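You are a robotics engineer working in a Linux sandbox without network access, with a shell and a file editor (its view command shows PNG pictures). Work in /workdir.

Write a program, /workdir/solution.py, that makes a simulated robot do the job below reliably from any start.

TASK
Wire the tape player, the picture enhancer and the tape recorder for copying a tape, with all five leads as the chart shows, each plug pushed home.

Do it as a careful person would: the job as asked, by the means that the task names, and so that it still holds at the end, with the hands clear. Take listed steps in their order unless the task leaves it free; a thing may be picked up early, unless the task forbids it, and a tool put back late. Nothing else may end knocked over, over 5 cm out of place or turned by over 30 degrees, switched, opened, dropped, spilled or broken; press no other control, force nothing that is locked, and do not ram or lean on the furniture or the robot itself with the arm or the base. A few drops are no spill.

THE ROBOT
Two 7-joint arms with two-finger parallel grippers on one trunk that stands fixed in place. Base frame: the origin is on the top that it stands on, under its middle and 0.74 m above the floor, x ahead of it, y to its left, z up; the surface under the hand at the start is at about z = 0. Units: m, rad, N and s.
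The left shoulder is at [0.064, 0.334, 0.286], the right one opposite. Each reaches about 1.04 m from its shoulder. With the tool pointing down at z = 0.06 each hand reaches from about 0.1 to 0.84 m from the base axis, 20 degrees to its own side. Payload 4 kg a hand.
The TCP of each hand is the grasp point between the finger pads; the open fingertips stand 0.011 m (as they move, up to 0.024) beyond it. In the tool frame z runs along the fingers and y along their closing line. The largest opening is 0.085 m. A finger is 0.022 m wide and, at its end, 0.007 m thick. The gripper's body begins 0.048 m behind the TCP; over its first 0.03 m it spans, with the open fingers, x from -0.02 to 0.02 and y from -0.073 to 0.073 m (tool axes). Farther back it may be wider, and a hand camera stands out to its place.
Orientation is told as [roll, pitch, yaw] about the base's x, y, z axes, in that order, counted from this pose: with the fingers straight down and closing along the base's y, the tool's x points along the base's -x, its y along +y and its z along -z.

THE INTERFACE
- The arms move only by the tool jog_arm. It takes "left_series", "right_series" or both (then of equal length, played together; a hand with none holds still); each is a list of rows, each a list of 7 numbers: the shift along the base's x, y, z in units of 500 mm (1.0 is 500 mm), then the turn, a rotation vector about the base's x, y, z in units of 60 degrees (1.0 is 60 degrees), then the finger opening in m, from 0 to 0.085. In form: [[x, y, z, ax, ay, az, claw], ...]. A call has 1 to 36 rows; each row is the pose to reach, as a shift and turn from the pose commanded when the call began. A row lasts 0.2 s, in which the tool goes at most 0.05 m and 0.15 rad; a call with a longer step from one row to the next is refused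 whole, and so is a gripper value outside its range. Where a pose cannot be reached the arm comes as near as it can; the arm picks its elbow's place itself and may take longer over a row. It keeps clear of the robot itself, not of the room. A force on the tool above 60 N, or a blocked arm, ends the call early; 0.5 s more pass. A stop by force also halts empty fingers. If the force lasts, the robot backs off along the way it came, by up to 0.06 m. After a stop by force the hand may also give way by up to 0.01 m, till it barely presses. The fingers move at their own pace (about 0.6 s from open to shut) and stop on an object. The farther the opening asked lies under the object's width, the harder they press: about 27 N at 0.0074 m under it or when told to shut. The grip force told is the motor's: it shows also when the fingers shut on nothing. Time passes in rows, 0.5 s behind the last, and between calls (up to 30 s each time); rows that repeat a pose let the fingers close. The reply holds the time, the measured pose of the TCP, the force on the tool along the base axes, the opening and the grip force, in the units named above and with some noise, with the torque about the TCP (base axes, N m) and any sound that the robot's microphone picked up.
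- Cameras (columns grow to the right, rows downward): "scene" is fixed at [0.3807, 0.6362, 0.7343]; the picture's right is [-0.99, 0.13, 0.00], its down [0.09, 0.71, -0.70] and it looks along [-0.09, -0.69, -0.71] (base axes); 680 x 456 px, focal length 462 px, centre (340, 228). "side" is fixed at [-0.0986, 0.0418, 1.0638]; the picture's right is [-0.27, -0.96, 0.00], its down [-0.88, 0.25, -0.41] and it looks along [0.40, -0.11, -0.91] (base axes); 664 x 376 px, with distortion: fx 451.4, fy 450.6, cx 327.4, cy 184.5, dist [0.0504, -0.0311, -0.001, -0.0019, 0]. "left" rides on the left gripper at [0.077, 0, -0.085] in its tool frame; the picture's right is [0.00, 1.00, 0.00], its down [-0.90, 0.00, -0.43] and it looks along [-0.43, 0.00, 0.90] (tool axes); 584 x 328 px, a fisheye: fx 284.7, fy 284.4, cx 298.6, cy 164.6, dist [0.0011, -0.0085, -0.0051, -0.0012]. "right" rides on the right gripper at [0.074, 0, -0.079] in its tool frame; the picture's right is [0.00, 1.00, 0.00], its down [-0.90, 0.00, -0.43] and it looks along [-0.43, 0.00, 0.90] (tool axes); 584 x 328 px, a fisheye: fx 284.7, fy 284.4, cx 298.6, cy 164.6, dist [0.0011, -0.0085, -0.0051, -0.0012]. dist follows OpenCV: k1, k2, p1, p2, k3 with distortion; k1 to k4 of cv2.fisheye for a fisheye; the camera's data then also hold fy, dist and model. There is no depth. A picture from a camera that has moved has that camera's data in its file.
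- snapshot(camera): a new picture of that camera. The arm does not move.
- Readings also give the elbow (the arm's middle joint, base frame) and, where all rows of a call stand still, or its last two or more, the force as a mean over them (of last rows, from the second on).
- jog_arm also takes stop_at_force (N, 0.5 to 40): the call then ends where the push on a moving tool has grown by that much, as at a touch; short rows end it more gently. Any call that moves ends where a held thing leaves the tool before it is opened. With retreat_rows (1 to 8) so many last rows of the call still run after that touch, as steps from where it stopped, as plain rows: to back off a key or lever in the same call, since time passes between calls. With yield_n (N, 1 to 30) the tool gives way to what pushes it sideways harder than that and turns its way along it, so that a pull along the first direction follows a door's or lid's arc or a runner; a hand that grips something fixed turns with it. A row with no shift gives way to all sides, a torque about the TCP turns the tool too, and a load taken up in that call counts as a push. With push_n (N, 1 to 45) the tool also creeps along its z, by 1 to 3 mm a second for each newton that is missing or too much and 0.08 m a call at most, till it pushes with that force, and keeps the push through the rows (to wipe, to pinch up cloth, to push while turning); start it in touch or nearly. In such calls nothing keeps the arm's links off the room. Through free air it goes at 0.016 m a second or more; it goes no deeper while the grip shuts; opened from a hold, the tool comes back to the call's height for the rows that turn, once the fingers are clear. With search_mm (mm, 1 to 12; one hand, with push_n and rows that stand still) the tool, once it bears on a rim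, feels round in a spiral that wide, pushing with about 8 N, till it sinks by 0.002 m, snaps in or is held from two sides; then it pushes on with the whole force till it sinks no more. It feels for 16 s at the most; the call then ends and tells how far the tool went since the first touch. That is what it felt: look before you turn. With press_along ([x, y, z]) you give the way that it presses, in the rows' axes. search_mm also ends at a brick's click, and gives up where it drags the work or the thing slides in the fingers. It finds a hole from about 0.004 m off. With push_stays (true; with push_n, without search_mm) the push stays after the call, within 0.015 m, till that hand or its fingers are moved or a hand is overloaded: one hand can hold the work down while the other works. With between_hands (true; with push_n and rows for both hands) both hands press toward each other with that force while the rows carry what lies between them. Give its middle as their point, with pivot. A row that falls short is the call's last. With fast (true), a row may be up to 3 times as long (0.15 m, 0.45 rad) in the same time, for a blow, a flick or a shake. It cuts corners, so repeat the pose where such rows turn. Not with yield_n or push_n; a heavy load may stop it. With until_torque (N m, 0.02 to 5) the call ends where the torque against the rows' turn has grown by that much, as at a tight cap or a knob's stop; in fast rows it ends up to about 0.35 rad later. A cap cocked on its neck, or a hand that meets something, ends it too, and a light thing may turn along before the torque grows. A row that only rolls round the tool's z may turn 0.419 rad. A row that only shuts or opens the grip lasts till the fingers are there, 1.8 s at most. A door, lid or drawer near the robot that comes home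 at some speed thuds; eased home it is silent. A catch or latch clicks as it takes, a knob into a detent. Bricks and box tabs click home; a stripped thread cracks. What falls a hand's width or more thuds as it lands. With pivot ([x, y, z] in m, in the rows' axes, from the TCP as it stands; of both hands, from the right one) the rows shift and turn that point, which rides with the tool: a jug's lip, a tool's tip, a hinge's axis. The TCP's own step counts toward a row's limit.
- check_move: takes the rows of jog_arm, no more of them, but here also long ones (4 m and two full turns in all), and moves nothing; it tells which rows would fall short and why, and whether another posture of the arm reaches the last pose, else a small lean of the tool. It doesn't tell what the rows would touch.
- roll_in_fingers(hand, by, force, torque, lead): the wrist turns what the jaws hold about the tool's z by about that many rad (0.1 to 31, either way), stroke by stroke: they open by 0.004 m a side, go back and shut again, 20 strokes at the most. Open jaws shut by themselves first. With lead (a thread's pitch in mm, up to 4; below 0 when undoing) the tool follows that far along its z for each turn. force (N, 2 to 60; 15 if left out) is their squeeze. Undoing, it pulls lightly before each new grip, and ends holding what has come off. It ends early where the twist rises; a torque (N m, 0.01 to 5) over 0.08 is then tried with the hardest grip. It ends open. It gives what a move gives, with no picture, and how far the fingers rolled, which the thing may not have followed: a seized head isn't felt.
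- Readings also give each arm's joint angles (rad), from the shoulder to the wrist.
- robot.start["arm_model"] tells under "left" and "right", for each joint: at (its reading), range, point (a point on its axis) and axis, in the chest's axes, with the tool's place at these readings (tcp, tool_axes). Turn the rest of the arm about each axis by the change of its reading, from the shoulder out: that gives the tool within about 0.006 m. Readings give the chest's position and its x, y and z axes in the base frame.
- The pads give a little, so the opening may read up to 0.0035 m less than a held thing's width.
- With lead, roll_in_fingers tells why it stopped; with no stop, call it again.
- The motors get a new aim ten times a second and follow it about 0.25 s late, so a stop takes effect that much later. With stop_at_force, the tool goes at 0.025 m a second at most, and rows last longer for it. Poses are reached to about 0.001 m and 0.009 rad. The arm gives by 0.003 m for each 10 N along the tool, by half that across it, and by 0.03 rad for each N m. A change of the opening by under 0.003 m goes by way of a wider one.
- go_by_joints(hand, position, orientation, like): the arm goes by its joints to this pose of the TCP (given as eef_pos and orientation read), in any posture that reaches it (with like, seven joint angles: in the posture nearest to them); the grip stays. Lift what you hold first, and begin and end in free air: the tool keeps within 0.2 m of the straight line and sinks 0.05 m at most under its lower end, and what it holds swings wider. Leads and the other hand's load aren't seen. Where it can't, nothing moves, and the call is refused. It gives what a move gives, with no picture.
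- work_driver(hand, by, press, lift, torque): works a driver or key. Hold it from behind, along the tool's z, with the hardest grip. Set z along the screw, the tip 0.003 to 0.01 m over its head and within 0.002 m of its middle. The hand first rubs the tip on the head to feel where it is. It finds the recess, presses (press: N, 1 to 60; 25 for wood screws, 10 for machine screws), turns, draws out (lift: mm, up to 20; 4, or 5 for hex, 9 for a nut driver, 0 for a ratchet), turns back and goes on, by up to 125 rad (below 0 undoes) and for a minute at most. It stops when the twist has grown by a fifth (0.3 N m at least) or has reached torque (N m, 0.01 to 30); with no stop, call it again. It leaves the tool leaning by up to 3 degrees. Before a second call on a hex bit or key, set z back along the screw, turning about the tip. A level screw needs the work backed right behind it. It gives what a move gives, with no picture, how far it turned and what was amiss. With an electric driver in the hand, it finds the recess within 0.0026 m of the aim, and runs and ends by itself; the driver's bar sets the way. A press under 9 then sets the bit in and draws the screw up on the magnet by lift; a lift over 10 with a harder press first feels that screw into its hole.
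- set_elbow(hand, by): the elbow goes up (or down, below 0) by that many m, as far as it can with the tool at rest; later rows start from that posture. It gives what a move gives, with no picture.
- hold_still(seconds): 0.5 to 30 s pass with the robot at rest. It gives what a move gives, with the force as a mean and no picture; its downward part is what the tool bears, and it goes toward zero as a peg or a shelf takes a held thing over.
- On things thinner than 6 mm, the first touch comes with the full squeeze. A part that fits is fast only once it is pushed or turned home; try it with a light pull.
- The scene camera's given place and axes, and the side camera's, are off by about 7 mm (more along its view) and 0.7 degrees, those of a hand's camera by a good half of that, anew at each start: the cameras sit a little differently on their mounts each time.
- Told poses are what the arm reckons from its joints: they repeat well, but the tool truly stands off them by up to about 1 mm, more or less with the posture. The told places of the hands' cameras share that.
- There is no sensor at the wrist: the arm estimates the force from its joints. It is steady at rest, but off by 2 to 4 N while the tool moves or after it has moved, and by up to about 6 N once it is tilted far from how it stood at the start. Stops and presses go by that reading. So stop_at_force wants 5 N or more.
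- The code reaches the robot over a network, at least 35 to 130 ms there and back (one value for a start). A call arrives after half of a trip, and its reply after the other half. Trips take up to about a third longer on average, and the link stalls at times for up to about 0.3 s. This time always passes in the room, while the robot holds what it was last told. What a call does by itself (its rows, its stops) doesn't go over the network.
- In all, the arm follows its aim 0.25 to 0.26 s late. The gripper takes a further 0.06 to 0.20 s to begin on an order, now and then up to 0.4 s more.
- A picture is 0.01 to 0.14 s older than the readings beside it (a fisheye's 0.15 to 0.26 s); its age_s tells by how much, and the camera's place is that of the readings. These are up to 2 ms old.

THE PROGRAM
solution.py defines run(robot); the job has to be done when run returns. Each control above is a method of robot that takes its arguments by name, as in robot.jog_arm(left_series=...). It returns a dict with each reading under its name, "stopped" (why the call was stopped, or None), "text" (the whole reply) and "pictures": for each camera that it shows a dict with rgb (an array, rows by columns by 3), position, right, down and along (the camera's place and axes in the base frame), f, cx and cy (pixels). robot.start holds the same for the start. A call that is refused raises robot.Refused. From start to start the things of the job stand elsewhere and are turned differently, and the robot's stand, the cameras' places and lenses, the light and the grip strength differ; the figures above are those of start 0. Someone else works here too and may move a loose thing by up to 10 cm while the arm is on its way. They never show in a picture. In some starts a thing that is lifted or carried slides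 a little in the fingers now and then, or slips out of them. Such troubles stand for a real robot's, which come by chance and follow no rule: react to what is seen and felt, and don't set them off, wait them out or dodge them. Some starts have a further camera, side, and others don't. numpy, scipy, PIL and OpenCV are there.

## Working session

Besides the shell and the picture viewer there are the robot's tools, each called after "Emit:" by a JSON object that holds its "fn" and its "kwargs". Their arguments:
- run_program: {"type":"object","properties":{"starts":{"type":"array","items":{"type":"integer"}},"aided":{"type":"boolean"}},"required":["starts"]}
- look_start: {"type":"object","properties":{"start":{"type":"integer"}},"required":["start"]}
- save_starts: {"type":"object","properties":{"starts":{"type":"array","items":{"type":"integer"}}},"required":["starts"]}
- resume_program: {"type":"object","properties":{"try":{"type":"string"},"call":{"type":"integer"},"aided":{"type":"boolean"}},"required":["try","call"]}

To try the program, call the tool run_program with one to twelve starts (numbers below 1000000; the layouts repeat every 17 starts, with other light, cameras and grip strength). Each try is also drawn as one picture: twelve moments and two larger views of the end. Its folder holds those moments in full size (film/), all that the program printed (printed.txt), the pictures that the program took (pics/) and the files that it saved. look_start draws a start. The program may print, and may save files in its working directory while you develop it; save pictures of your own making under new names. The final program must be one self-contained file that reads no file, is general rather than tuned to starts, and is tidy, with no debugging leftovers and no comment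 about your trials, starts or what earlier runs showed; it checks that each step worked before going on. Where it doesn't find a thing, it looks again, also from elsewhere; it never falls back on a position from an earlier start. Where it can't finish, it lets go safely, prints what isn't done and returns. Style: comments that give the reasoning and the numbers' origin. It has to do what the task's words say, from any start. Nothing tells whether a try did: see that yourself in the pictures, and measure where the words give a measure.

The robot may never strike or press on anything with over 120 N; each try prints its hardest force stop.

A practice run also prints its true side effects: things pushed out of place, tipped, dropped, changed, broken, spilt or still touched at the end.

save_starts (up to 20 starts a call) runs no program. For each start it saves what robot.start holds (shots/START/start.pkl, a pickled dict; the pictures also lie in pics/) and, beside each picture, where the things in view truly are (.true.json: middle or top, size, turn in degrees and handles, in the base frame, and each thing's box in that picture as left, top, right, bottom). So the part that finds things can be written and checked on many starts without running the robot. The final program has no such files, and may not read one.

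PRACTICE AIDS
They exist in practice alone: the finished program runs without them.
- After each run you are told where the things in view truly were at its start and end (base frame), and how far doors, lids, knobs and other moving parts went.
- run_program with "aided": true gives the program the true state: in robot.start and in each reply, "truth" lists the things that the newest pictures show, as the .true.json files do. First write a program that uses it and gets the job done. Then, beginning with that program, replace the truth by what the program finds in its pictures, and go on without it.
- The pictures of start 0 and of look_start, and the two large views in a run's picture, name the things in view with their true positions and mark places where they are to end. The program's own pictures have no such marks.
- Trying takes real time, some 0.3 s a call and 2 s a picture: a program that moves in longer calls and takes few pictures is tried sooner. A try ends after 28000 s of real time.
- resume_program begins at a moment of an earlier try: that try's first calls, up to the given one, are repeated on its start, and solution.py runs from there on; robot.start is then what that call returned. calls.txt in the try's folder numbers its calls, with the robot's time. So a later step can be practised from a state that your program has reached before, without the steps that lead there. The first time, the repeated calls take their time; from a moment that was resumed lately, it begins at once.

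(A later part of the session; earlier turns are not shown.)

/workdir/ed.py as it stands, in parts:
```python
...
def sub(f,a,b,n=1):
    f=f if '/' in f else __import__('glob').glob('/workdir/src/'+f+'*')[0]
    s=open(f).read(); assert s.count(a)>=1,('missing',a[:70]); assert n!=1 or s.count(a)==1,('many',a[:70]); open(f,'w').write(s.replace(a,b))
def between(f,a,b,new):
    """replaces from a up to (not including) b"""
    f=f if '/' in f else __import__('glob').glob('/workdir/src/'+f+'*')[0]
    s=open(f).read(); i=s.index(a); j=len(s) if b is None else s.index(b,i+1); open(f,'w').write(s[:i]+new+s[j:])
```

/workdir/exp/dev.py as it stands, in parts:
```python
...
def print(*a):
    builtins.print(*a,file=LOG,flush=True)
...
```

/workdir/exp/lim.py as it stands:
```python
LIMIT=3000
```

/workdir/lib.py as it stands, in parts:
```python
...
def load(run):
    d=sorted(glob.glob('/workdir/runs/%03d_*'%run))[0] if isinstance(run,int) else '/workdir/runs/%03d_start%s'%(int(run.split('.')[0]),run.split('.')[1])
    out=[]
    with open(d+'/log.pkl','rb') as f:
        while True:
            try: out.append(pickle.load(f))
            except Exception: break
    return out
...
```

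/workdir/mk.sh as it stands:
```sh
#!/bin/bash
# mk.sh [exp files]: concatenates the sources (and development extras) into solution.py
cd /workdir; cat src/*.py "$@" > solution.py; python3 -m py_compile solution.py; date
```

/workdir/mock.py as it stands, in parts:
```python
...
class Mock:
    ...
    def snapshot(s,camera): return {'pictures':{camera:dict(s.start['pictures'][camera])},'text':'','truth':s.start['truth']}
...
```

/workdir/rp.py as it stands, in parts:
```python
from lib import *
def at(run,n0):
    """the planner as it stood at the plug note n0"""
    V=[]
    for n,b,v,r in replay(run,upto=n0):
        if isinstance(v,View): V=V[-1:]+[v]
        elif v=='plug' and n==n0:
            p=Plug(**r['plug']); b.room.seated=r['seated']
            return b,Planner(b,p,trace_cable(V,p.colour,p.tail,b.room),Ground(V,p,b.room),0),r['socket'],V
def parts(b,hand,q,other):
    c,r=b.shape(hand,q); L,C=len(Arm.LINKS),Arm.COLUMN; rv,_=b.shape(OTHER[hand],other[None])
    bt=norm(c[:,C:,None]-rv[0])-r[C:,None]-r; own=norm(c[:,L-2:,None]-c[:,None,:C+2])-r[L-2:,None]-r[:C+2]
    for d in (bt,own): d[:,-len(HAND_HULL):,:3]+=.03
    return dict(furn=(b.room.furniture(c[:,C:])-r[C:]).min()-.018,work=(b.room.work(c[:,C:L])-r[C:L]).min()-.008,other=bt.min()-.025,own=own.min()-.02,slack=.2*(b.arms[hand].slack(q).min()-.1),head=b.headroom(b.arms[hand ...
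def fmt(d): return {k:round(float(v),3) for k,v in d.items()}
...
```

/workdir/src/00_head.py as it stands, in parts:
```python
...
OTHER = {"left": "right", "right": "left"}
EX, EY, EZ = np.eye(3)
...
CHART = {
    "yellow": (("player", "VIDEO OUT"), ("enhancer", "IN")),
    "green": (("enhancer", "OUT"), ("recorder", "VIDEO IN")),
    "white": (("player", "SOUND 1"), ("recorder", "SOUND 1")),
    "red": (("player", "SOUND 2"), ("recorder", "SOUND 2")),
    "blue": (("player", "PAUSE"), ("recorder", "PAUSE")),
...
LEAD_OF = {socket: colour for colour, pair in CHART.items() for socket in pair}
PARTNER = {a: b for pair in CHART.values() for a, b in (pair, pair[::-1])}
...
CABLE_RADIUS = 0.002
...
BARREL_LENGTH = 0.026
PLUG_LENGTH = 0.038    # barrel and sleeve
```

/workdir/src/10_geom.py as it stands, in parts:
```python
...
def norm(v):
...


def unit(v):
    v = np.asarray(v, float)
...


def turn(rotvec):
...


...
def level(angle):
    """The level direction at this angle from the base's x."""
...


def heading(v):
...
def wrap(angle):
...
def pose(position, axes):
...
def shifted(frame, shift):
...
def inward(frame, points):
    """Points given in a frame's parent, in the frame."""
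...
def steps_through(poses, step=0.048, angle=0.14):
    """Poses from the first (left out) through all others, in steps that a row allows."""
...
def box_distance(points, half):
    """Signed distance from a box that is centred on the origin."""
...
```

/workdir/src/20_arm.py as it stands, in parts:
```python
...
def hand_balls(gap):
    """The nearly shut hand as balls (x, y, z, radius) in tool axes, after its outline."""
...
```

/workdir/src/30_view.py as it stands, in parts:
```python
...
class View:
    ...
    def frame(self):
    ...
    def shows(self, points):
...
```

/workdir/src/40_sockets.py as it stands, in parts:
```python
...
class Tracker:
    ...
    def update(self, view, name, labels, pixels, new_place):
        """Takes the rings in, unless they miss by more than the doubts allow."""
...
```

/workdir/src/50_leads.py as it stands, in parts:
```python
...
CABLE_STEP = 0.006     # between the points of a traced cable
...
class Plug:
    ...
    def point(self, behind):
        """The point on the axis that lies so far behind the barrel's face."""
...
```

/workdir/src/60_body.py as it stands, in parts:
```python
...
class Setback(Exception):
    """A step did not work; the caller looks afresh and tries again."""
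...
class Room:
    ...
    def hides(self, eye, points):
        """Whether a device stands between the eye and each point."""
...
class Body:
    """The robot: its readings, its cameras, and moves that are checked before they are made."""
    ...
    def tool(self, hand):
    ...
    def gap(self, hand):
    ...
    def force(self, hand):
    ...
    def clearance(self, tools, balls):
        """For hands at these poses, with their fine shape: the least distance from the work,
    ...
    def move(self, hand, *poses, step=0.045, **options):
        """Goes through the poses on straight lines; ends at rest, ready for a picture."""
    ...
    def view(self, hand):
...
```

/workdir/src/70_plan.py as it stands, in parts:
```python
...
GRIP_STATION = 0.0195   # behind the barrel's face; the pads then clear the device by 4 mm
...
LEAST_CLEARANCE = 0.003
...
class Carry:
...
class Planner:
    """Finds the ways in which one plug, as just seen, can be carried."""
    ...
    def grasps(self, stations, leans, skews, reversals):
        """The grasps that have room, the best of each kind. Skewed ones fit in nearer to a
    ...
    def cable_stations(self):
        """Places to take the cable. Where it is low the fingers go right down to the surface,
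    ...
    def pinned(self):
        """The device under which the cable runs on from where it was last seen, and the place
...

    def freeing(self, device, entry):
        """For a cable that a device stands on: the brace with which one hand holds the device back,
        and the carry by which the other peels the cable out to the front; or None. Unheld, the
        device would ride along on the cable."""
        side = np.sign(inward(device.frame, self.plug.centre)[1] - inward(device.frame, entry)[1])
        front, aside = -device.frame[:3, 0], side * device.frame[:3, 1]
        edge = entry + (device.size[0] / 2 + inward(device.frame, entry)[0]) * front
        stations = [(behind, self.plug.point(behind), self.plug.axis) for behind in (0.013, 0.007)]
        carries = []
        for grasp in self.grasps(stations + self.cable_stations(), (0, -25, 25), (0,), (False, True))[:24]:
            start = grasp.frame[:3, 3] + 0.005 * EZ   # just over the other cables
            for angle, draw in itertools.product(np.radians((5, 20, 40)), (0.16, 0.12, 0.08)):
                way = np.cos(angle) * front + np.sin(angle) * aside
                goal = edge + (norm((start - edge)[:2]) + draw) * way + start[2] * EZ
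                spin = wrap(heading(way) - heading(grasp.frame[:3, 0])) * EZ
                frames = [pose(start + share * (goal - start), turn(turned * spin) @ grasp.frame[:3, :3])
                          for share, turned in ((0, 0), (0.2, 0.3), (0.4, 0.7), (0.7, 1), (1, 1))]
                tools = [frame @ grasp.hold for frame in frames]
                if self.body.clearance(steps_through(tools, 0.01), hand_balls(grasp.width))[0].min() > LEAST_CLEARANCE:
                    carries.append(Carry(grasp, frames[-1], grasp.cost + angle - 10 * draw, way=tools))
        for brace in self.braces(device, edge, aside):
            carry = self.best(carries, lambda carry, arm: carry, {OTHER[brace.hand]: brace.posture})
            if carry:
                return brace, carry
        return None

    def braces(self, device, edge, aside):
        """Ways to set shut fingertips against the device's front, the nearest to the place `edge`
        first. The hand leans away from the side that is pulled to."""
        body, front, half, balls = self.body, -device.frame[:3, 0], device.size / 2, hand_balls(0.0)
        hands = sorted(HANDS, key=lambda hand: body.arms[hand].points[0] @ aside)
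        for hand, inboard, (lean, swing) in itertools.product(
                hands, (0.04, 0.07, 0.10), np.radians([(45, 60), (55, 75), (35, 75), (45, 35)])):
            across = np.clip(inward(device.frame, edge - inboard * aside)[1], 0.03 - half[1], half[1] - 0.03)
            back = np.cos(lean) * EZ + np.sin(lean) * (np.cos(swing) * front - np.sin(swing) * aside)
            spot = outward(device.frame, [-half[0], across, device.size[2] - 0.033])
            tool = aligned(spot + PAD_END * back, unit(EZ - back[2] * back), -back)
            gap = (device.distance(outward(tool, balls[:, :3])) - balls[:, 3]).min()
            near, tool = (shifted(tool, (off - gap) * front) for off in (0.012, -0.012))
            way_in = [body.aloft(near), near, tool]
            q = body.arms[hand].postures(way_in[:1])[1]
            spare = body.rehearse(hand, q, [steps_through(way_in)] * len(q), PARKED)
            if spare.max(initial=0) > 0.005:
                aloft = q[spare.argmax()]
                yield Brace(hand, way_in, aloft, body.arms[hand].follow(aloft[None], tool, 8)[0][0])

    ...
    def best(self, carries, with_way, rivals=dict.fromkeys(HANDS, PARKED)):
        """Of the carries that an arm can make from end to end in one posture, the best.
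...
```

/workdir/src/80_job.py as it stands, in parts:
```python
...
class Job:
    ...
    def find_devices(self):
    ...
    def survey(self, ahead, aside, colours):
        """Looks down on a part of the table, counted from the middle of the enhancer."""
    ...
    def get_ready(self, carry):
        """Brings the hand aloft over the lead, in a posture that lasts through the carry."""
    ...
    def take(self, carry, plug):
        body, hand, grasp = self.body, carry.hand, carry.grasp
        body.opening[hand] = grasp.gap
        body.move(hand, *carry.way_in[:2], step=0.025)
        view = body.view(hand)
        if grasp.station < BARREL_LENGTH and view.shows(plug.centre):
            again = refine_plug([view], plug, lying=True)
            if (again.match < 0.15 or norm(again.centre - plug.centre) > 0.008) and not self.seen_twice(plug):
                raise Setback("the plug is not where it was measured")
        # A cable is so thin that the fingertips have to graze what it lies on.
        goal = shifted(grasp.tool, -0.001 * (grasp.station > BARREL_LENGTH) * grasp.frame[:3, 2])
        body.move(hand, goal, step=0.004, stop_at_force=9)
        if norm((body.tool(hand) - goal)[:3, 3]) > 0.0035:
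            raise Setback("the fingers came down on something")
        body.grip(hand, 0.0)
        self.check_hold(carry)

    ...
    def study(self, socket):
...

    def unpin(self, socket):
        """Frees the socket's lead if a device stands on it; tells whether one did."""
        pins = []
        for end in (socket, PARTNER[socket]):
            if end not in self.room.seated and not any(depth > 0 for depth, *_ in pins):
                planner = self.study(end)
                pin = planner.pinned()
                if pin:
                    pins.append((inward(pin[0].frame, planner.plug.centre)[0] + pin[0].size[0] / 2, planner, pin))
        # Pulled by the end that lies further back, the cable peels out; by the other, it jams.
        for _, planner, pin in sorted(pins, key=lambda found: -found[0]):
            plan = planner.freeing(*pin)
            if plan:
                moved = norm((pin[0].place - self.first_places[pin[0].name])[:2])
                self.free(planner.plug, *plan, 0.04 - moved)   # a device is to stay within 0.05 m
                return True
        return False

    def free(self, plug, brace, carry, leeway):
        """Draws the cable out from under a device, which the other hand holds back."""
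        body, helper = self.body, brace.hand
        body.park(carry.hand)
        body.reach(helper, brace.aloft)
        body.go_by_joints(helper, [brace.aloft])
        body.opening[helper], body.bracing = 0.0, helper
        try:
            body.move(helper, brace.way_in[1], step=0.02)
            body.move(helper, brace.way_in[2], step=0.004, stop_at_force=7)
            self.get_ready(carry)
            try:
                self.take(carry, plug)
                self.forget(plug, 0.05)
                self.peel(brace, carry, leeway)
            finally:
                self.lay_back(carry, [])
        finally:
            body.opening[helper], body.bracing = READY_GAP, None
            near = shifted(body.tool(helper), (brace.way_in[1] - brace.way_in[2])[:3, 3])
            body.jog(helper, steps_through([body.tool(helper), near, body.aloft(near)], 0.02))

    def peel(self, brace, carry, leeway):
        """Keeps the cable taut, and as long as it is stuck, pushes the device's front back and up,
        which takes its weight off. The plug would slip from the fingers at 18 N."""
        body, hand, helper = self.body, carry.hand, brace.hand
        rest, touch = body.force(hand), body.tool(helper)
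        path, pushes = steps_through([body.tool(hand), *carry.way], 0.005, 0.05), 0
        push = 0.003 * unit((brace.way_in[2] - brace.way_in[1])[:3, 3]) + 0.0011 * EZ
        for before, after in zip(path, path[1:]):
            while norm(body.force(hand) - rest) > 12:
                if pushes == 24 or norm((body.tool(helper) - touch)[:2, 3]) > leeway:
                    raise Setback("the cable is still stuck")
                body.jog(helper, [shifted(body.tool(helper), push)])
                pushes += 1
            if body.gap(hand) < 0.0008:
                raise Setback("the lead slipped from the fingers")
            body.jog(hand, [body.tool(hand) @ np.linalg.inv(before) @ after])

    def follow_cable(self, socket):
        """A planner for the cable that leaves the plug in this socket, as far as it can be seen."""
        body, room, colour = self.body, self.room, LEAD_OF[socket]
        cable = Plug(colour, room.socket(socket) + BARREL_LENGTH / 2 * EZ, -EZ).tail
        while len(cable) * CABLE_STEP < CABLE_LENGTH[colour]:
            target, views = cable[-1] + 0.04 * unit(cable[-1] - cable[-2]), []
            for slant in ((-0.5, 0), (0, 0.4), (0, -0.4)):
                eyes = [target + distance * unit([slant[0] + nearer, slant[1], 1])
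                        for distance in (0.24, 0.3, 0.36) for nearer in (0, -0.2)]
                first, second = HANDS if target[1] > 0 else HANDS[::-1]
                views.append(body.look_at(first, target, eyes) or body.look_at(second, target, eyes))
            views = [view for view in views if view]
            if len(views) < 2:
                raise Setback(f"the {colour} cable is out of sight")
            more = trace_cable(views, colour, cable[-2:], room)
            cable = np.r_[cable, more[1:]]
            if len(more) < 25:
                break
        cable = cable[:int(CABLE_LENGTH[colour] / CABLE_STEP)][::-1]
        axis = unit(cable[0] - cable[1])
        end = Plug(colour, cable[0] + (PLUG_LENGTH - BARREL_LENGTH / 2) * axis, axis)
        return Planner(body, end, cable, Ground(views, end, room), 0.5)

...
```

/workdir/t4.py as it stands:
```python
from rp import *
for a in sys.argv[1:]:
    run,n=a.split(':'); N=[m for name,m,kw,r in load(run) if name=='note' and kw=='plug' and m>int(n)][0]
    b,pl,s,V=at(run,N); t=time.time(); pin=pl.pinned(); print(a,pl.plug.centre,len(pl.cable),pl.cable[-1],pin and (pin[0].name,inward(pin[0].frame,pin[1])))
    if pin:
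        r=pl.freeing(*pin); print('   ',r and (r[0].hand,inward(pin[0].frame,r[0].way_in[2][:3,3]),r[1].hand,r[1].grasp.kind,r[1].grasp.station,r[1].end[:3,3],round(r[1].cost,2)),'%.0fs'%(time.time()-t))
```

View /workdir/tmp/b.png

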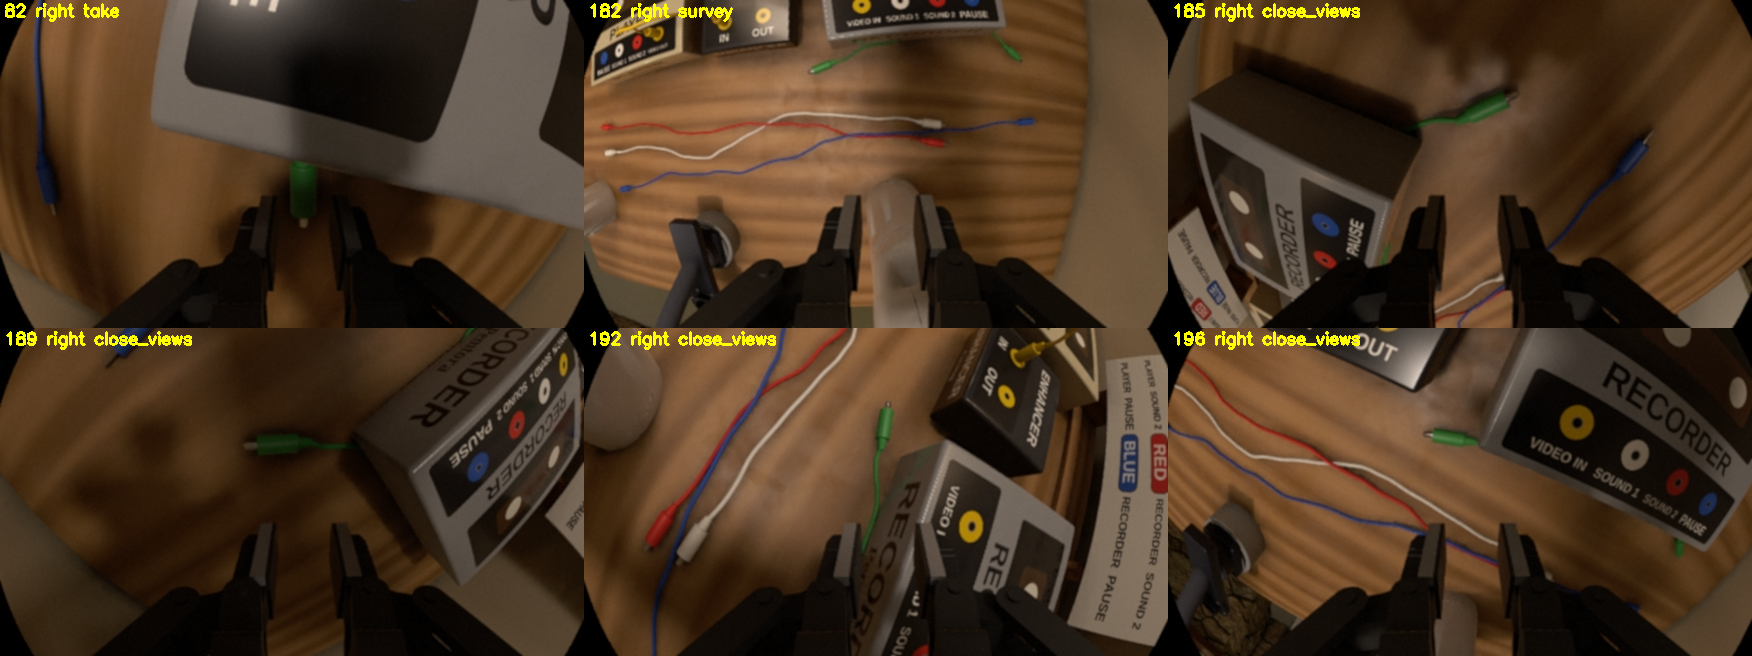

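```bash
cd /workdir && cat ed.py && cat src/30_view.py && sed -n 1,205p src/40_sockets.py
```

```text
import re
def sub(f,a,b,n=1):
    f=f if '/' in f else __import__('glob').glob('/workdir/src/'+f+'*')[0]
    s=open(f).read(); assert s.count(a)>=1,('missing',a[:70]); assert n!=1 or s.count(a)==1,('many',a[:70]); open(f,'w').write(s.replace(a,b))
def between(f,a,b,new):
    """replaces from a up to (not including) b"""
    f=f if '/' in f else __import__('glob').glob('/workdir/src/'+f+'*')[0]
    s=open(f).read(); i=s.index(a); j=len(s) if b is None else s.index(b,i+1); open(f,'w').write(s[:i]+new+s[j:])


# ---------------------------------------------------------------------------------------------
# Pictures
# ---------------------------------------------------------------------------------------------

def sample(image, pixels):
    """The image's values at these (column, row) places, interpolated; 0 outside."""
    flat = np.asarray(pixels, np.float32).reshape(-1, 2)
    width = 1024   # cv2.remap takes no long lists, so they are folded
    grid = np.zeros((len(flat) // width + 1, width, 2), np.float32)
    grid.reshape(-1, 2)[:len(flat)] = flat
    values = cv2.remap(image, grid, None, cv2.INTER_LINEAR).reshape(-1, *image.shape[2:])
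    return values[:len(flat)].reshape(np.shape(pixels)[:-1] + image.shape[2:])


def likeness(rgb):
    """How much balanced colours look like each lead: about 1 on it, about 0 on the brown table,
    whose red exceeds its green by as much as its green exceeds its blue."""
    r, g, b = np.moveaxis(rgb, -1, 0)
    most, least = np.maximum(np.maximum(r, g), b), np.minimum(np.minimum(r, g), b)
    full = 0.55 * (most + 25)   # the 25 keeps the grain of dark parts from counting as colour
    maps = {"yellow": (g - b - np.maximum(0.5 * (r - g), 2 * (g - r))) / full - 0.2,
            "red": (r - g - np.abs(g - b)) / full,
            "green": (g - r - 2 * np.maximum(b - g, 0)) / full + 0.1,
            "blue": (b - np.maximum(r, g)) / full + 0.1,
            "white": np.sqrt(np.maximum(2 * least - most + 25, 0) / 130) - 0.4}
    return {colour: np.maximum(value, 0) for colour, value in maps.items()}


class Camera:
    """What is learnt about a hand's camera: how it really sits on its mount, and what white
    looks like in it (the room's light is warm)."""

    def __init__(self, name):
        self.name = name
        self.correction = np.eye(4)
        self.whites = [np.array([1.06, 1.0, 0.88])]


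class View:
    """A picture from a hand's fisheye, with what of the robot (balls) stands in its way."""

    def __init__(self, picture, camera, balls):
        self.camera = camera
        self.white = np.median(camera.whites, 0)
        self.rgb = (picture["rgb"] / self.white).astype(np.float32)
        self.maps = likeness(cv2.GaussianBlur(self.rgb, (0, 0), 0.6))
        axes = np.c_[picture["right"], picture["down"], picture["along"]]
        self.told = pose(picture["position"], turn(rotvec(axes)))
        self.focal = np.array([picture["f"], picture["fy"]])
        self.centre = np.array([picture["cx"], picture["cy"]])
        self.dist = picture["dist"]
        # Beyond about 1 rad from its axis the lens shows black.
        self.free = np.zeros(self.rgb.shape[:2], np.float32)
        cv2.circle(self.free, self.centre.astype(int).tolist(), int(self.focal[0]), 1, -1)
        self.free[:3] = self.free[-3:] = 0
        for ball in balls:
            offset = inward(self.frame, ball[:3])
            if norm(offset) > 1.2 * ball[3] and offset[2] > 0.25 * norm(offset):
                size = 1.1 * self.focal[0] * np.arcsin(ball[3] / norm(offset))
                cv2.circle(self.free, self.project(ball[:3]).astype(int).tolist(), int(size), 0, -1)

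    @property
    def frame(self):
        return self.told @ self.camera.correction

    @property
    def eye(self):
        return self.frame[:3, 3]

    def project(self, points):
        x, y, z = np.moveaxis(inward(self.frame, points), -1, 0)
        radius = np.sqrt(x * x + y * y) + 1e-12
        angle = np.minimum(np.arctan2(radius, z), 1.4)
        scale = angle * np.polyval([*self.dist[::-1], 1], angle ** 2) / radius
        return np.stack([x * scale, y * scale], -1) * self.focal + self.centre

    def colour_at(self, points):
        return sample(self.rgb, self.project(points))

    def like(self, colour, points):
        return sample(self.maps[colour], self.project(points))

    def shows(self, points):
        return sample(self.free, self.project(points)) > 0.5


# ---------------------------------------------------------------------------------------------
# Sockets and devices
# ---------------------------------------------------------------------------------------------

class Device:
    def __init__(self, name, x, y, yaw):
        self.name = name
        self.size, self.sockets = np.array(DEVICES[name][0]), DEVICES[name][1]
        self.place = np.array([x, y, yaw])
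        self.frame = pose([x, y, 0], turn(EZ * yaw))

    def socket(self, label):
        return outward(self.frame, [SOCKET_INSET - self.size[0] / 2, self.sockets[label][1],
                                    self.size[2]])

    def covers(self, points):
        local = np.abs(inward(self.frame, points))
        return (local[..., 0] < self.size[0] / 2) & (local[..., 1] < self.size[1] / 2)

    def distance(self, points):
        return box_distance(inward(self.frame, points), self.size * [0.5, 0.5, 1])


def ring_colour(rgb):
    like = likeness(rgb)
    return max(("yellow", "red", "blue", "white"), key=lambda c: 0.25 if c == "white" else like[c])


def find_rings(view, height):
    """Bright rings of a socket's size on dark ground at this height: (place, colour)."""
    cell = 0.0015
    x, y = np.mgrid[0.15:0.72:cell, -0.7:0.7:cell]
    plane = np.stack([x, y, np.full_like(x, height)], -1)
    top = view.colour_at(plane)
    radius = np.hypot(*np.mgrid[-11:12, -11:12]) * cell
    ring = ((radius > 0.004) & (radius < RING_RADIUS)).astype(np.float32)
    # Brightness shows the white ring; strength of colour shows the others even under glare.
    shown = 2 * top.max(2) - top.min(2)
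    match = cv2.matchTemplate(shown, cv2.GaussianBlur(ring, (0, 0), 1.0), cv2.TM_CCOEFF_NORMED)
    middle = (radius > 0.0055) & (radius < RING_RADIUS - 0.002)
    peaks = np.argwhere((match > 0.72) & (match == ndimage.maximum_filter(match, 15)))
    colours = [top[i:i + 23, j:j + 23][middle].mean(0) for i, j in peaks]
    return [(plane[i + 11, j + 11], ring_colour(rgb))
            for (i, j), rgb in zip(peaks, colours) if rgb.max() > 35]


def fit_device(name, rings, near=None):
    """The device's place that most rings agree with; None if no two do.
    The order of the colours tells the player from the recorder."""
    model = Device(name, 0, 0, 0)
    sockets = [(model.socket(label), colour) for label, (colour, _) in model.sockets.items()]
    best, best_score = None, 0
    for (a, colour_a), (b, colour_b) in itertools.combinations(sockets, 2):
        for (p, colour_p), (q, colour_q) in itertools.permutations(rings, 2):
            if (colour_p, colour_q) != (colour_a, colour_b) or abs(norm(p - q) - norm(a - b)) > 0.005:
                continue
            yaw = wrap(heading(p - q) - heading(a - b))
            if abs(yaw) > 0.8:   # the fronts face the robot
                continue
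            device = Device(name, *((p + q) / 2 - turn(EZ * yaw) @ (a + b) / 2)[:2], yaw)
            score = sum(np.sqrt(sum(ramp(norm(outward(device.frame, s) - r), 0.016, 0)
                                    for r, seen in rings if seen == colour))
                        for s, colour in sockets)
            if score > best_score and (near is None or norm((device.place - near.place)[:2]) < 0.13):
                best, best_score = device, score
    return best


def ring_size(view, centres):
    """The smaller radius, in pixels, that rings at these places have in the picture."""
    sight = view.eye - centres
    return view.focal[0] * RING_RADIUS * sight[..., 2] / norm(sight) ** 2


def ring_centre(view, guess):
    """The middle of the ring near `guess`, from its outer edge; None if too little of that
    edge shows. A plug or a cable may cover the rest."""
    if ring_size(view, guess) < 3.5:
        return None
    spokes, least = level(np.linspace(0, 2 * np.pi, 64, endpoint=False)), 0.62
    centre = np.array(guess, float)
    for reach in (0.007, 0.003, 0.002):
        radii = RING_RADIUS + np.arange(-reach, reach, 0.0002)
        rgb = view.colour_at(centre + spokes[:, None] * radii[:, None])
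        fall = -ndimage.gaussian_filter1d(rgb.max(2), 2, axis=1, order=1, mode="nearest")
        weight = np.maximum(fall - 0.6 * fall.max(1, keepdims=True), 0) + 1e-9
        weight *= np.abs(np.arange(len(radii)) - fall.argmax(1)[:, None]) < 8
        edge = centre + spokes * (weight @ radii / weight.sum(1))[:, None]
        edge = edge[fall.max(1) > 1.0]
        if len(edge) < least * len(spokes):
            return None
        grid = np.linspace(-reach, reach, 21)
        tries = centre + np.stack(np.meshgrid(grid, grid, [0.0]), -1).reshape(-1, 3)
        votes = ramp(np.abs(norm(edge - tries[:, None]) - RING_RADIUS), 0.0012, 0).sum(1)
        centre, radius = tries[votes.argmax()], RING_RADIUS
        for tolerance in (0.001, 0.0006, 0.0005):
            near = edge[np.abs(norm(edge - centre) - radius) < tolerance]
            rows = np.r_[np.c_[unit(near - centre)[:, :2], np.ones(len(near))], [[0, 0, 2]]]
            step = np.linalg.lstsq(rows, np.r_[norm(near - centre) - RING_RADIUS, 0], rcond=None)[0]
            centre, radius = centre + [*step[:2], 0], RING_RADIUS + step[2]
    return centre if len(near) >= least * len(spokes) else None


def sight_rings(view, device):
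    """The device's rings that show in their own colour within 7 mm of where they should be:
    {label: pixel}. A white one also tells the camera's colour cast."""
    found = {}
    for label, (colour, _) in device.sockets.items():
        centre = ring_centre(view, device.socket(label))
        if centre is None:
            continue
        rgb = np.median(view.colour_at(centre + 0.0085 * level(np.arange(0, 2 * np.pi, 0.3))), 0)
        if ring_colour(rgb) == colour:
            found[label] = view.project(centre)
            if colour == "white" and 100 < rgb.max() < 225:
                view.camera.whites.append(rgb * view.white / rgb[1])
    return found


def seen_empty(view, foot):
    """Whether the socket shows an even ring that is dark inside and all round. Open sockets
    score 0.4 to 0.85; a plug's barrel covers the hole and a part of the ring, and gives 0.3 at most."""
    spokes, slip = level(np.arange(0, 2 * np.pi, np.pi / 12)), np.linspace(-0.0015, 0.0015, 5)
    centres = foot + np.stack(np.meshgrid(slip, slip, [0.0]), -1).reshape(-1, 1, 3)
    hole, ring, outside = (view.colour_at(centres + radius * spokes) for radius in (0.0012, 0.0075, 0.0145))
    colour = np.median(ring, 1)
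    uneven = np.percentile(np.abs(ring - colour[:, None]).max(2), 85, axis=1)
    dark = np.maximum(hole.max(2).mean(1), np.percentile(outside.max(2), 75, axis=1))
    return ring_size(view, foot) > 5 and (colour.max(1) - dark - uneven > 0.35 * colour.max(1)).any()


class Tracker:
    """Keeps the devices' places and the hand cameras' mounts up to date: a Kalman filter over
    the rings in every picture. As the hands turn, an error of a mount turns with them and an
    error of a place does not, which tells the two apart."""

    MOUNT_DOUBT = np.array([0.005] * 3 + [0.007] * 3)     # as the robot's description gives it
    POSTURE_DOUBT = np.array([0.0005] * 3 + [0.002] * 3)  # likewise; anew in each picture
    PLACE_DOUBT = np.array([0.02, 0.02, 0.15])            # of a device that is newly found
    PIXEL_DOUBT = 0.4

    def __init__(self, cameras, devices):
        self.cameras, self.devices = cameras, devices
        names = [*cameras, *devices]
        sizes = [6] * len(cameras) + [3] * len(devices)
        self.slots = dict(zip(names, np.split(np.arange(sum(sizes)), np.cumsum(sizes))))
        self.state = np.concatenate([np.zeros(6 * len(cameras))] + [d.place for d in devices.values()])
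        self.cov = np.diag(np.r_[np.tile(self.MOUNT_DOUBT, len(cameras)),
                                 np.tile(self.PLACE_DOUBT, len(devices))] ** 2)

    def adopt(self, state):
        for name, camera in self.cameras.items():
            error = state[self.slots[name]]
            camera.correction = pose(error[:3], turn(error[3:]))
        for name in self.devices:
            self.devices[name] = Device(name, *state[self.slots[name]])

    def learn(self, view):
        for name in self.devices:
            device = self.devices[name]
            sockets = np.array([device.socket(label) for label in device.sockets])
            expected = (view.shows(sockets) & (ring_size(view, sockets) > 3.5)).sum()
            found = sight_rings(view, device)
            if expected >= 2 and len(found) <= expected / 2:
                # Someone may have moved it, by 0.1 m at the most.
                moved = fit_device(name, find_rings(view, device.size[2]), near=device)
                anew = sight_rings(view, moved) if moved else {}
                if len(anew) > max(1, len(found)):
                    device, found = moved, anew
            # One ring may be a mistake; two or more that agree on another place are not.
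            groups = [list(group) for size in (len(found), len(found) - 1) if size >= min(2, len(found))
                      for group in itertools.combinations(found, size) if group]
            for place, group in itertools.product((None, device.place), groups):
                if (place is None or len(group) > 1) and self.update(view, name, group, found, place):
                    break

    def update(self, view, name, labels, pixels, new_place):
        """Takes the rings in, unless they miss by more than the doubts allow."""
        state, cov, own = self.state.copy(), self.cov.copy(), self.slots[name]
        cov[own, own] += np.array([0.0001, 0.0001, 0.0007]) ** 2   # cables tug at the devices
        if new_place is not None:
            state[own], cov[own], cov[:, own] = new_place, 0, 0
            cov[own, own] = self.PLACE_DOUBT ** 2

        def foreseen(guess):
            self.adopt(guess)
            return view.project([self.devices[name].socket(label) for label in labels]).ravel()

        mount, base = self.slots[view.camera.name], foreseen(state)
        slope = np.zeros((len(base), len(state)))
        for i in (*mount, *own):
            slope[:, i] = (foreseen(state + 1e-5 * np.eye(len(state))[i]) - base) / 1e-5
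        miss = np.concatenate([pixels[label] for label in labels]) - base
        posture = slope[:, mount] * self.POSTURE_DOUBT
        weight = np.linalg.inv(slope @ cov @ slope.T + posture @ posture.T
                               + self.PIXEL_DOUBT ** 2 * np.eye(len(miss)))
        fits = miss @ weight @ miss < 2 * len(miss) + 10
        if fits:
            gain = cov @ slope.T @ weight
            self.state, self.cov = state + gain @ miss, cov - gain @ slope @ cov
            self.cov = (self.cov + self.cov.T) / 2
        self.adopt(self.state)
        return fits
```

```bash
cd /workdir && python3 - <<'E'
from ed import *
between('70','    def freeing(','    def braces(','''    def freeing(self, device, entry):
        """For a cable that a device stands on: the brace with which one hand holds the device back,
        and the carry by which the other peels the cable out to the front; or None. Unheld, the
        device would ride along on the cable."""
        plug = self.plug
        side = np.sign(inward(device.frame, plug.centre)[1] - inward(device.frame, entry)[1])
        front, aside = -device.frame[:3, 0], side * device.frame[:3, 1]
        edge = entry + device.depth(entry) * front
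        neck = np.r_[plug.point(PLUG_LENGTH + CABLE_STEP)[:2], CABLE_RADIUS]
        stations = [(behind, plug.point(behind), plug.axis) for behind in (GRIP_STATION, 0.013)]
        stations += [(PLUG_LENGTH + CABLE_STEP, neck, level(heading(plug.axis)))] + self.cable_stations()
        carries = []
        for grasp in self.grasps(stations, (0, -25, 25, 45), (0,), (False, True))[:32]:
            start = grasp.frame[:3, 3] + 0.005 * EZ   # just over the other cables
            for angle, draw, early in itertools.product(np.radians((5, 20, 40)), (0.14, 0.10, 0.07), (0.25, 0.5)):
                # Swung to the front before it is drawn, the cable comes out sideways, and does
                # not pull its far plug against the device.
                way = np.cos(angle) * front + np.sin(angle) * aside
                swing, spin = (wrap(heading(way) - heading(v)) * EZ for v in (start - entry, grasp.frame[:3, 0]))
                frames = [pose(entry + drawn * (edge + draw * way - entry) + turn(swung * swing) @ (start - entry),
                               turn(swung * spin) @ grasp.frame[:3, :3])
                          for swung, drawn in [(s, early * s * s) for s in (0, 0.25, 0.5, 0.75, 1)] + [(1, 1)]]
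                tools = [frame @ grasp.hold for frame in frames]
                if self.body.clearance(steps_through(tools, 0.01), hand_balls(grasp.width))[0].min() > LEAST_CLEARANCE:
                    slippery = grasp.station < BARREL_LENGTH   # on the cable, the plug acts as a knot
                    carries.append(Carry(grasp, frames[-1], grasp.cost + 2 * (slippery + angle) + early - 10 * draw, way=tools))
        for brace in self.braces(device, edge, aside):
            carry = self.best(carries, lambda carry, arm: carry, {OTHER[brace.hand]: brace.posture})
            if carry:
                return brace, carry
        return None

''')
sub('70','device.size[2] - 0.033])','device.size[2] - 0.023])')
sub('70','for off in (0.012, -0.012))','for off in (0.012, -0.003))')
sub('40','''    def distance(self, points):
        return box_distance(inward''','''    def depth(self, point):
        """How far behind the front the point lies."""
        return inward(self.frame, point)[0] + self.size[0] / 2

    def distance(self, points):
        return box_distance(inward''')
between('80','    def unpin(','    def free(','''    def unpin(self, socket):
        """Frees the socket's lead if a device stands on it; tells whether one did."""
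        pins = []
        for end in (socket, PARTNER[socket]):
            if end not in self.room.seated and not any(depth > 0.01 for depth, *_ in pins):
                planner = self.study(end)
                for device, entry in filter(None, [planner.pinned()]):
                    pins.append((device.depth(entry) + 0.1 * device.depth(planner.plug.centre), planner, device, entry))
        # Pulled by the end that comes out further back, the cable peels out; by the other, it jams.
        for _, planner, device, entry in sorted(pins, key=lambda pin: -pin[0]):
            plan = planner.freeing(device, entry)
            if plan:
                moved = norm((device.place - self.first_places[device.name])[:2])
                self.caught.add(LEAD_OF[socket])
                self.free(planner.plug, *plan, 0.04 - moved)   # a device is to stay within 0.05 m
                self.caught.remove(LEAD_OF[socket])
                return True
        return False

''')
sub('80','''            body.move(helper, brace.way_in[2], step=0.004, stop_at_force=7)
            self.get_ready(carry)''','''            body.move(helper, brace.way_in[2], step=0.004, stop_at_force=15)
            self.get_ready(carry)''')
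between('80','    def peel(','    def follow_cable(','''    def peel(self, brace, carry, leeway):
        """Draws the cable. As long as it is stuck, the pull grows, and the other hand pushes the
        device's front back and up, which takes most of its weight off."""
        body, hand, helper = self.body, carry.hand, brace.hand
        rest, touch = body.force(hand), body.tool(helper)
        most = 17 if carry.grasp.station < BARREL_LENGTH else 28   # N; a barrel slips from 18 on
        path, pushes = steps_through([body.tool(hand), *carry.way], 0.007, 0.1), 0
        back = unit((brace.way_in[2] - brace.way_in[1])[:3, 3])
        for before, after in zip(path, path[1:]):
            while norm(body.force(hand) - rest) > np.clip(1.2 * pushes, 8, most):
                gone = (body.tool(helper) - touch)[:3, 3]
                if pushes == 36 or gone @ back > leeway:
                    raise Setback("the cable is still stuck")
                # The fingertips begin 0.015 m under the top edge, and must not ride over it.
                body.jog(helper, [shifted(body.tool(helper), 0.0015 * back + 0.0012 * (gone[2] < 0.01) * EZ)])
                pushes += 1
            if body.gap(hand) < 0.0008:
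                raise Setback("the lead slipped from the fingers")
            body.jog(hand, [body.tool(hand) @ np.linalg.inv(before) @ after])

''')
sub('80','''        if grasp.station < BARREL_LENGTH and view.shows(plug.centre):''','''        if grasp.station < BARREL_LENGTH and view.shows(plug.centre) and not self.room.hides(view.eye, plug.tail).any():''')
E
cat > exp/e7.py <<'E'

_jog=Body.jog
ST={}
def jog(self,hand,path,**o):
    r=_jog(self,hand,path,**o)
    if ST.get('on'):
        h,g=ST['h'],OTHER[ST['h']]; ST['i']+=1; o=''
        if ST['i']%10==0: o=dev(h)
        print('P ',' up' if hand==g else '0',self.tool(hand)[:3,3].round(3),'F %.0f'%norm(self.force(h)-ST['f']),(self.force(g)-ST['g']).round(),self.gap(h),*o)
    return r
Body.jog=jog
def dev(h):
    T=SPY.snapshot(camera='scene')['truth']; return [(t['name'][5:8],t['centre'],t['yaw'],t.get('tilt')) for t in T if t['name'].endswith('player' if h=='left' else 'recorder')]
_peel=Job.peel
def peel(self,brace,carry,leeway):
    b=self.body; ST.update(on=1,h=carry.hand,i=0,f=b.force(carry.hand),g=b.force(brace.hand))
    try: _peel(self,brace,carry,leeway)
    finally: ST['on']=0
Job.peel=peel
def work(self):
    SPY.job=self; self.find_devices(); room=self.room
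    d=room.devices
    col,end=('green','recorder') if d['recorder'].place[0]<0.43 else ('white','player')
    self.survey(-0.1, 0.42 if end=='player' else -0.42, CHART)
    for k in range(3):
        print('P lead',col,end)
        try:
            self.unpin([s for s in CHART[col] if s[0]==end][0]); break
        except Setback as e: print('Setback',e)
    print('P 99 F 0 [0 0 0]',*dev(ST['h']))
    self.survey(-0.17,0.2 if end=='player' else -0.3,[])
Job.work=work
E
export OMP_NUM_THREADS=1 OPENBLAS_NUM_THREADS=1; (python3 t4.py 16.17:100 16.17:180 16.51:96 &  python3 t4.py 16.33:166 16.50:170 16.50:224; wait) | sed 's/np.float64//g'; grep -B12 FREE runs/016_start{20,30}/log.txt | grep -E "PLUG|FREE" | cut -c1-150
```

```text
16.17:100 [ 0.3622 -0.5158  0.0076] 3 [ 0.3592 -0.4803  0.0063] ('recorder', array([-0.0607, -0.1255,  0.    ]))
    ('left', array([-0.1075, -0.0667,  0.0657]), 'right', (0, (0.0), (0.0), (0.0), False), 0.0195, array([ 0.1908, -0.5934,  0.0132]), (3.48)) 0s
16.17:180 [ 0.319  -0.5328  0.0065] 7 [ 0.355  -0.4883  0.002 ] ('recorder', array([-0.0845, -0.1275,  0.    ]))
    ('left', array([-0.1075, -0.0687,  0.0657]), 'right', (1, (0.0), (-0.4363323129985824), (0.0), False), 0.044, array([ 0.1961, -0.5668,  0.007 ]), (1.47)) 0s
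16.51:96 [ 0.3695 -0.5141  0.0065] 3 [ 0.3628 -0.4811  0.002 ] ('recorder', array([-0.0584, -0.1263,  0.    ]))
    ('left', array([-0.1075, -0.0674,  0.0657]), 'right', (0, (0.0), (0.0), (0.0), False), 0.013, array([ 0.1878, -0.5979,  0.0115]), (3.23)) 0s
16.33:166 [0.4476 0.4373 0.0065] 11 [0.4399 0.3575 0.0028] ('player', array([-0.073 ,  0.1239,  0.    ]))
    ('right', array([-0.1097,  0.0693,  0.0688]), 'left', (1, (0.0), (0.0), (0.0), False), 0.044, array([0.3147, 0.4271, 0.007 ]), (3.21)) 1s
16.50:170 [0.4474 0.4463 0.0065] 12 [0.4449 0.3605 0.002 ] ('player', array([-0.0665,  0.1263,  0.    ]))
    ('right', array([-0.1097,  0.0717,  0.0688]), 'left', (1, (0.0), (0.0), (0.0), False), 0.044, array([0.31  , 0.4334, 0.007 ]), (2.87)) 1s
16.50:224 [0.4086 0.43   0.0065] 13 [0.4331 0.3429 0.002 ] ('player', array([-0.0704,  0.1282,  0.    ]))
    ('right', array([-0.1075,  0.0694,  0.0657]), 'left', (0, (0.0), (0.4363323129985824), (0.0), False), 0.013, array([0.2205, 0.3872, 0.0115]), (2.81)) 2s
runs/016_start20/log.txt- PLUG #137 [ 0.4475 -0.5436  0.0077] head -69 tilt -5 match 0.83 err [-0.5 -0.6 -0.3] yaw 8.0 tilt 84
runs/016_start20/log.txt: FREE right roll 0 lean 25 skew 0 rev 0 st 0.007 side -152 to [ 0.183 -0.567  0.012] cost -0.49 brace [ 0.4097 -0.3841  0.058
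runs/016_start30/log.txt- PLUG #161 [ 0.4205 -0.4291  0.0065] head -77 tilt 0 match 0.55 err [ 1.5 -1.1 -0.5] yaw -166.0 tilt 89
runs/016_start30/log.txt: FREE right roll 0 lean 0 skew 0 rev 0 st 0.013 side -139 to [ 0.28  -0.491  0.012] cost 0.69 brace [ 0.4014 -0.3265  0.0588]
```

```bash
cd /workdir && export OMP_NUM_THREADS=1 OPENBLAS_NUM_THREADS=1; cat > t7.py <<'E'
from rp import *
run,n=sys.argv[1].split(':'); N=[m for name,m,kw,r in load(run) if name=='note' and kw=='plug' and m>int(n)][0]
b,pl,s,V=at(run,N); pin=pl.pinned()
old=Planner.best
def best(self,carries,w,rivals):
    print('brace',list(rivals),len(carries))
    G={}
    for c in carries: G.setdefault((round(np.degrees(heading(c.end[:3,0]))),round(np.degrees(c.grasp.kind[2]))),[]).append(c)
    for k,g in sorted(G.items()):
        o=[]
        for c in sorted(g,key=lambda c:c.cost)[:40]:
            r=old(self,[c],w,rivals)
            if r: o.append('st%.0f rev%d (%.2f %.2f) c%.1f'%(c.grasp.station*1000,c.grasp.kind[4],*c.end[:2,3],r.cost))
            if len(o)>2: break
        print('  ',k,len(g),o)
    best.n+=1
    if best.n in(5,): sys.exit()
best.n=0
Planner.best=best
pl.freeing(*pin)
E
python3 t7.py 16.50:170 | head -70
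```

```text
brace ['left'] 209
   (141, -25) 36 []
   (141, 0) 36 ['st44 rev0 (0.31 0.43) c2.9', 'st44 rev0 (0.31 0.43) c3.1']
   (141, 25) 12 []
   (161, -25) 36 []
   (161, 0) 32 []
   (161, 25) 12 []
   (176, -25) 13 []
   (176, 0) 20 []
   (176, 25) 12 []
brace ['left'] 209
   (141, -25) 36 []
   (141, 0) 36 ['st44 rev0 (0.31 0.43) c2.9', 'st44 rev0 (0.31 0.43) c3.1']
   (141, 25) 12 ['st13 rev0 (0.23 0.50) c2.9', 'st13 rev0 (0.23 0.50) c3.1', 'st13 rev0 (0.26 0.47) c3.1']
   (161, -25) 36 []
   (161, 0) 32 []
   (161, 25) 12 ['st13 rev0 (0.23 0.41) c2.8', 'st13 rev0 (0.26 0.40) c3.2']
   (176, -25) 13 []
   (176, 0) 20 []
   (176, 25) 12 []
brace ['left'] 209
   (141, -25) 36 []
   (141, 0) 36 ['st44 rev0 (0.31 0.43) c2.9', 'st44 rev0 (0.31 0.43) c3.1']
   (141, 25) 12 []
   (161, -25) 36 []
   (161, 0) 32 []
   (161, 25) 12 []
   (176, -25) 13 []
   (176, 0) 20 []
   (176, 25) 12 []
brace ['left'] 209
   (141, -25) 36 []
   (141, 0) 36 []
   (141, 25) 12 []
   (161, -25) 36 []
   (161, 0) 32 []
   (161, 25) 12 []
   (176, -25) 13 []
   (176, 0) 20 []
   (176, 25) 12 []
brace ['left'] 209
   (141, -25) 36 []
   (141, 0) 36 ['st44 rev0 (0.31 0.43) c2.9', 'st44 rev1 (0.31 0.43) c3.0', 'st86 rev0 (0.32 0.43) c2.8']
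   (141, 25) 12 ['st13 rev0 (0.23 0.50) c2.9', 'st13 rev0 (0.23 0.50) c3.1', 'st13 rev0 (0.26 0.47) c3.1']
   (161, -25) 36 []
   (161, 0) 32 []
   (161, 25) 12 ['st13 rev0 (0.23 0.41) c2.7', 'st13 rev0 (0.23 0.41) c2.7', 'st13 rev0 (0.26 0.40) c3.0']
   (176, -25) 13 []
   (176, 0) 20 []
   (176, 25) 12 []
```

```bash
cd /workdir && python3 - <<'E'
from ed import *
sub('70','''        for brace in self.braces(device, edge, aside):
            carry = self.best(carries, lambda carry, arm: carry, {OTHER[brace.hand]: brace.posture})
            if carry:
                return brace, carry
        return None
''','''        plans = ((brace, self.best(carries, lambda carry, arm: carry, {OTHER[brace.hand]: brace.posture}))
                 for brace in self.braces(device, edge, aside))
        return min(itertools.islice((plan for plan in plans if plan[1]), 4), key=lambda plan: plan[1].cost, default=None)
''')
sub('70','early - 10 * draw','early - 16 * draw')
E
echo "LIMIT=900" > exp/lim.py; ./mk.sh exp/dev.py exp/lim.py exp/e7.py
```

```text
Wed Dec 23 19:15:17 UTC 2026
```

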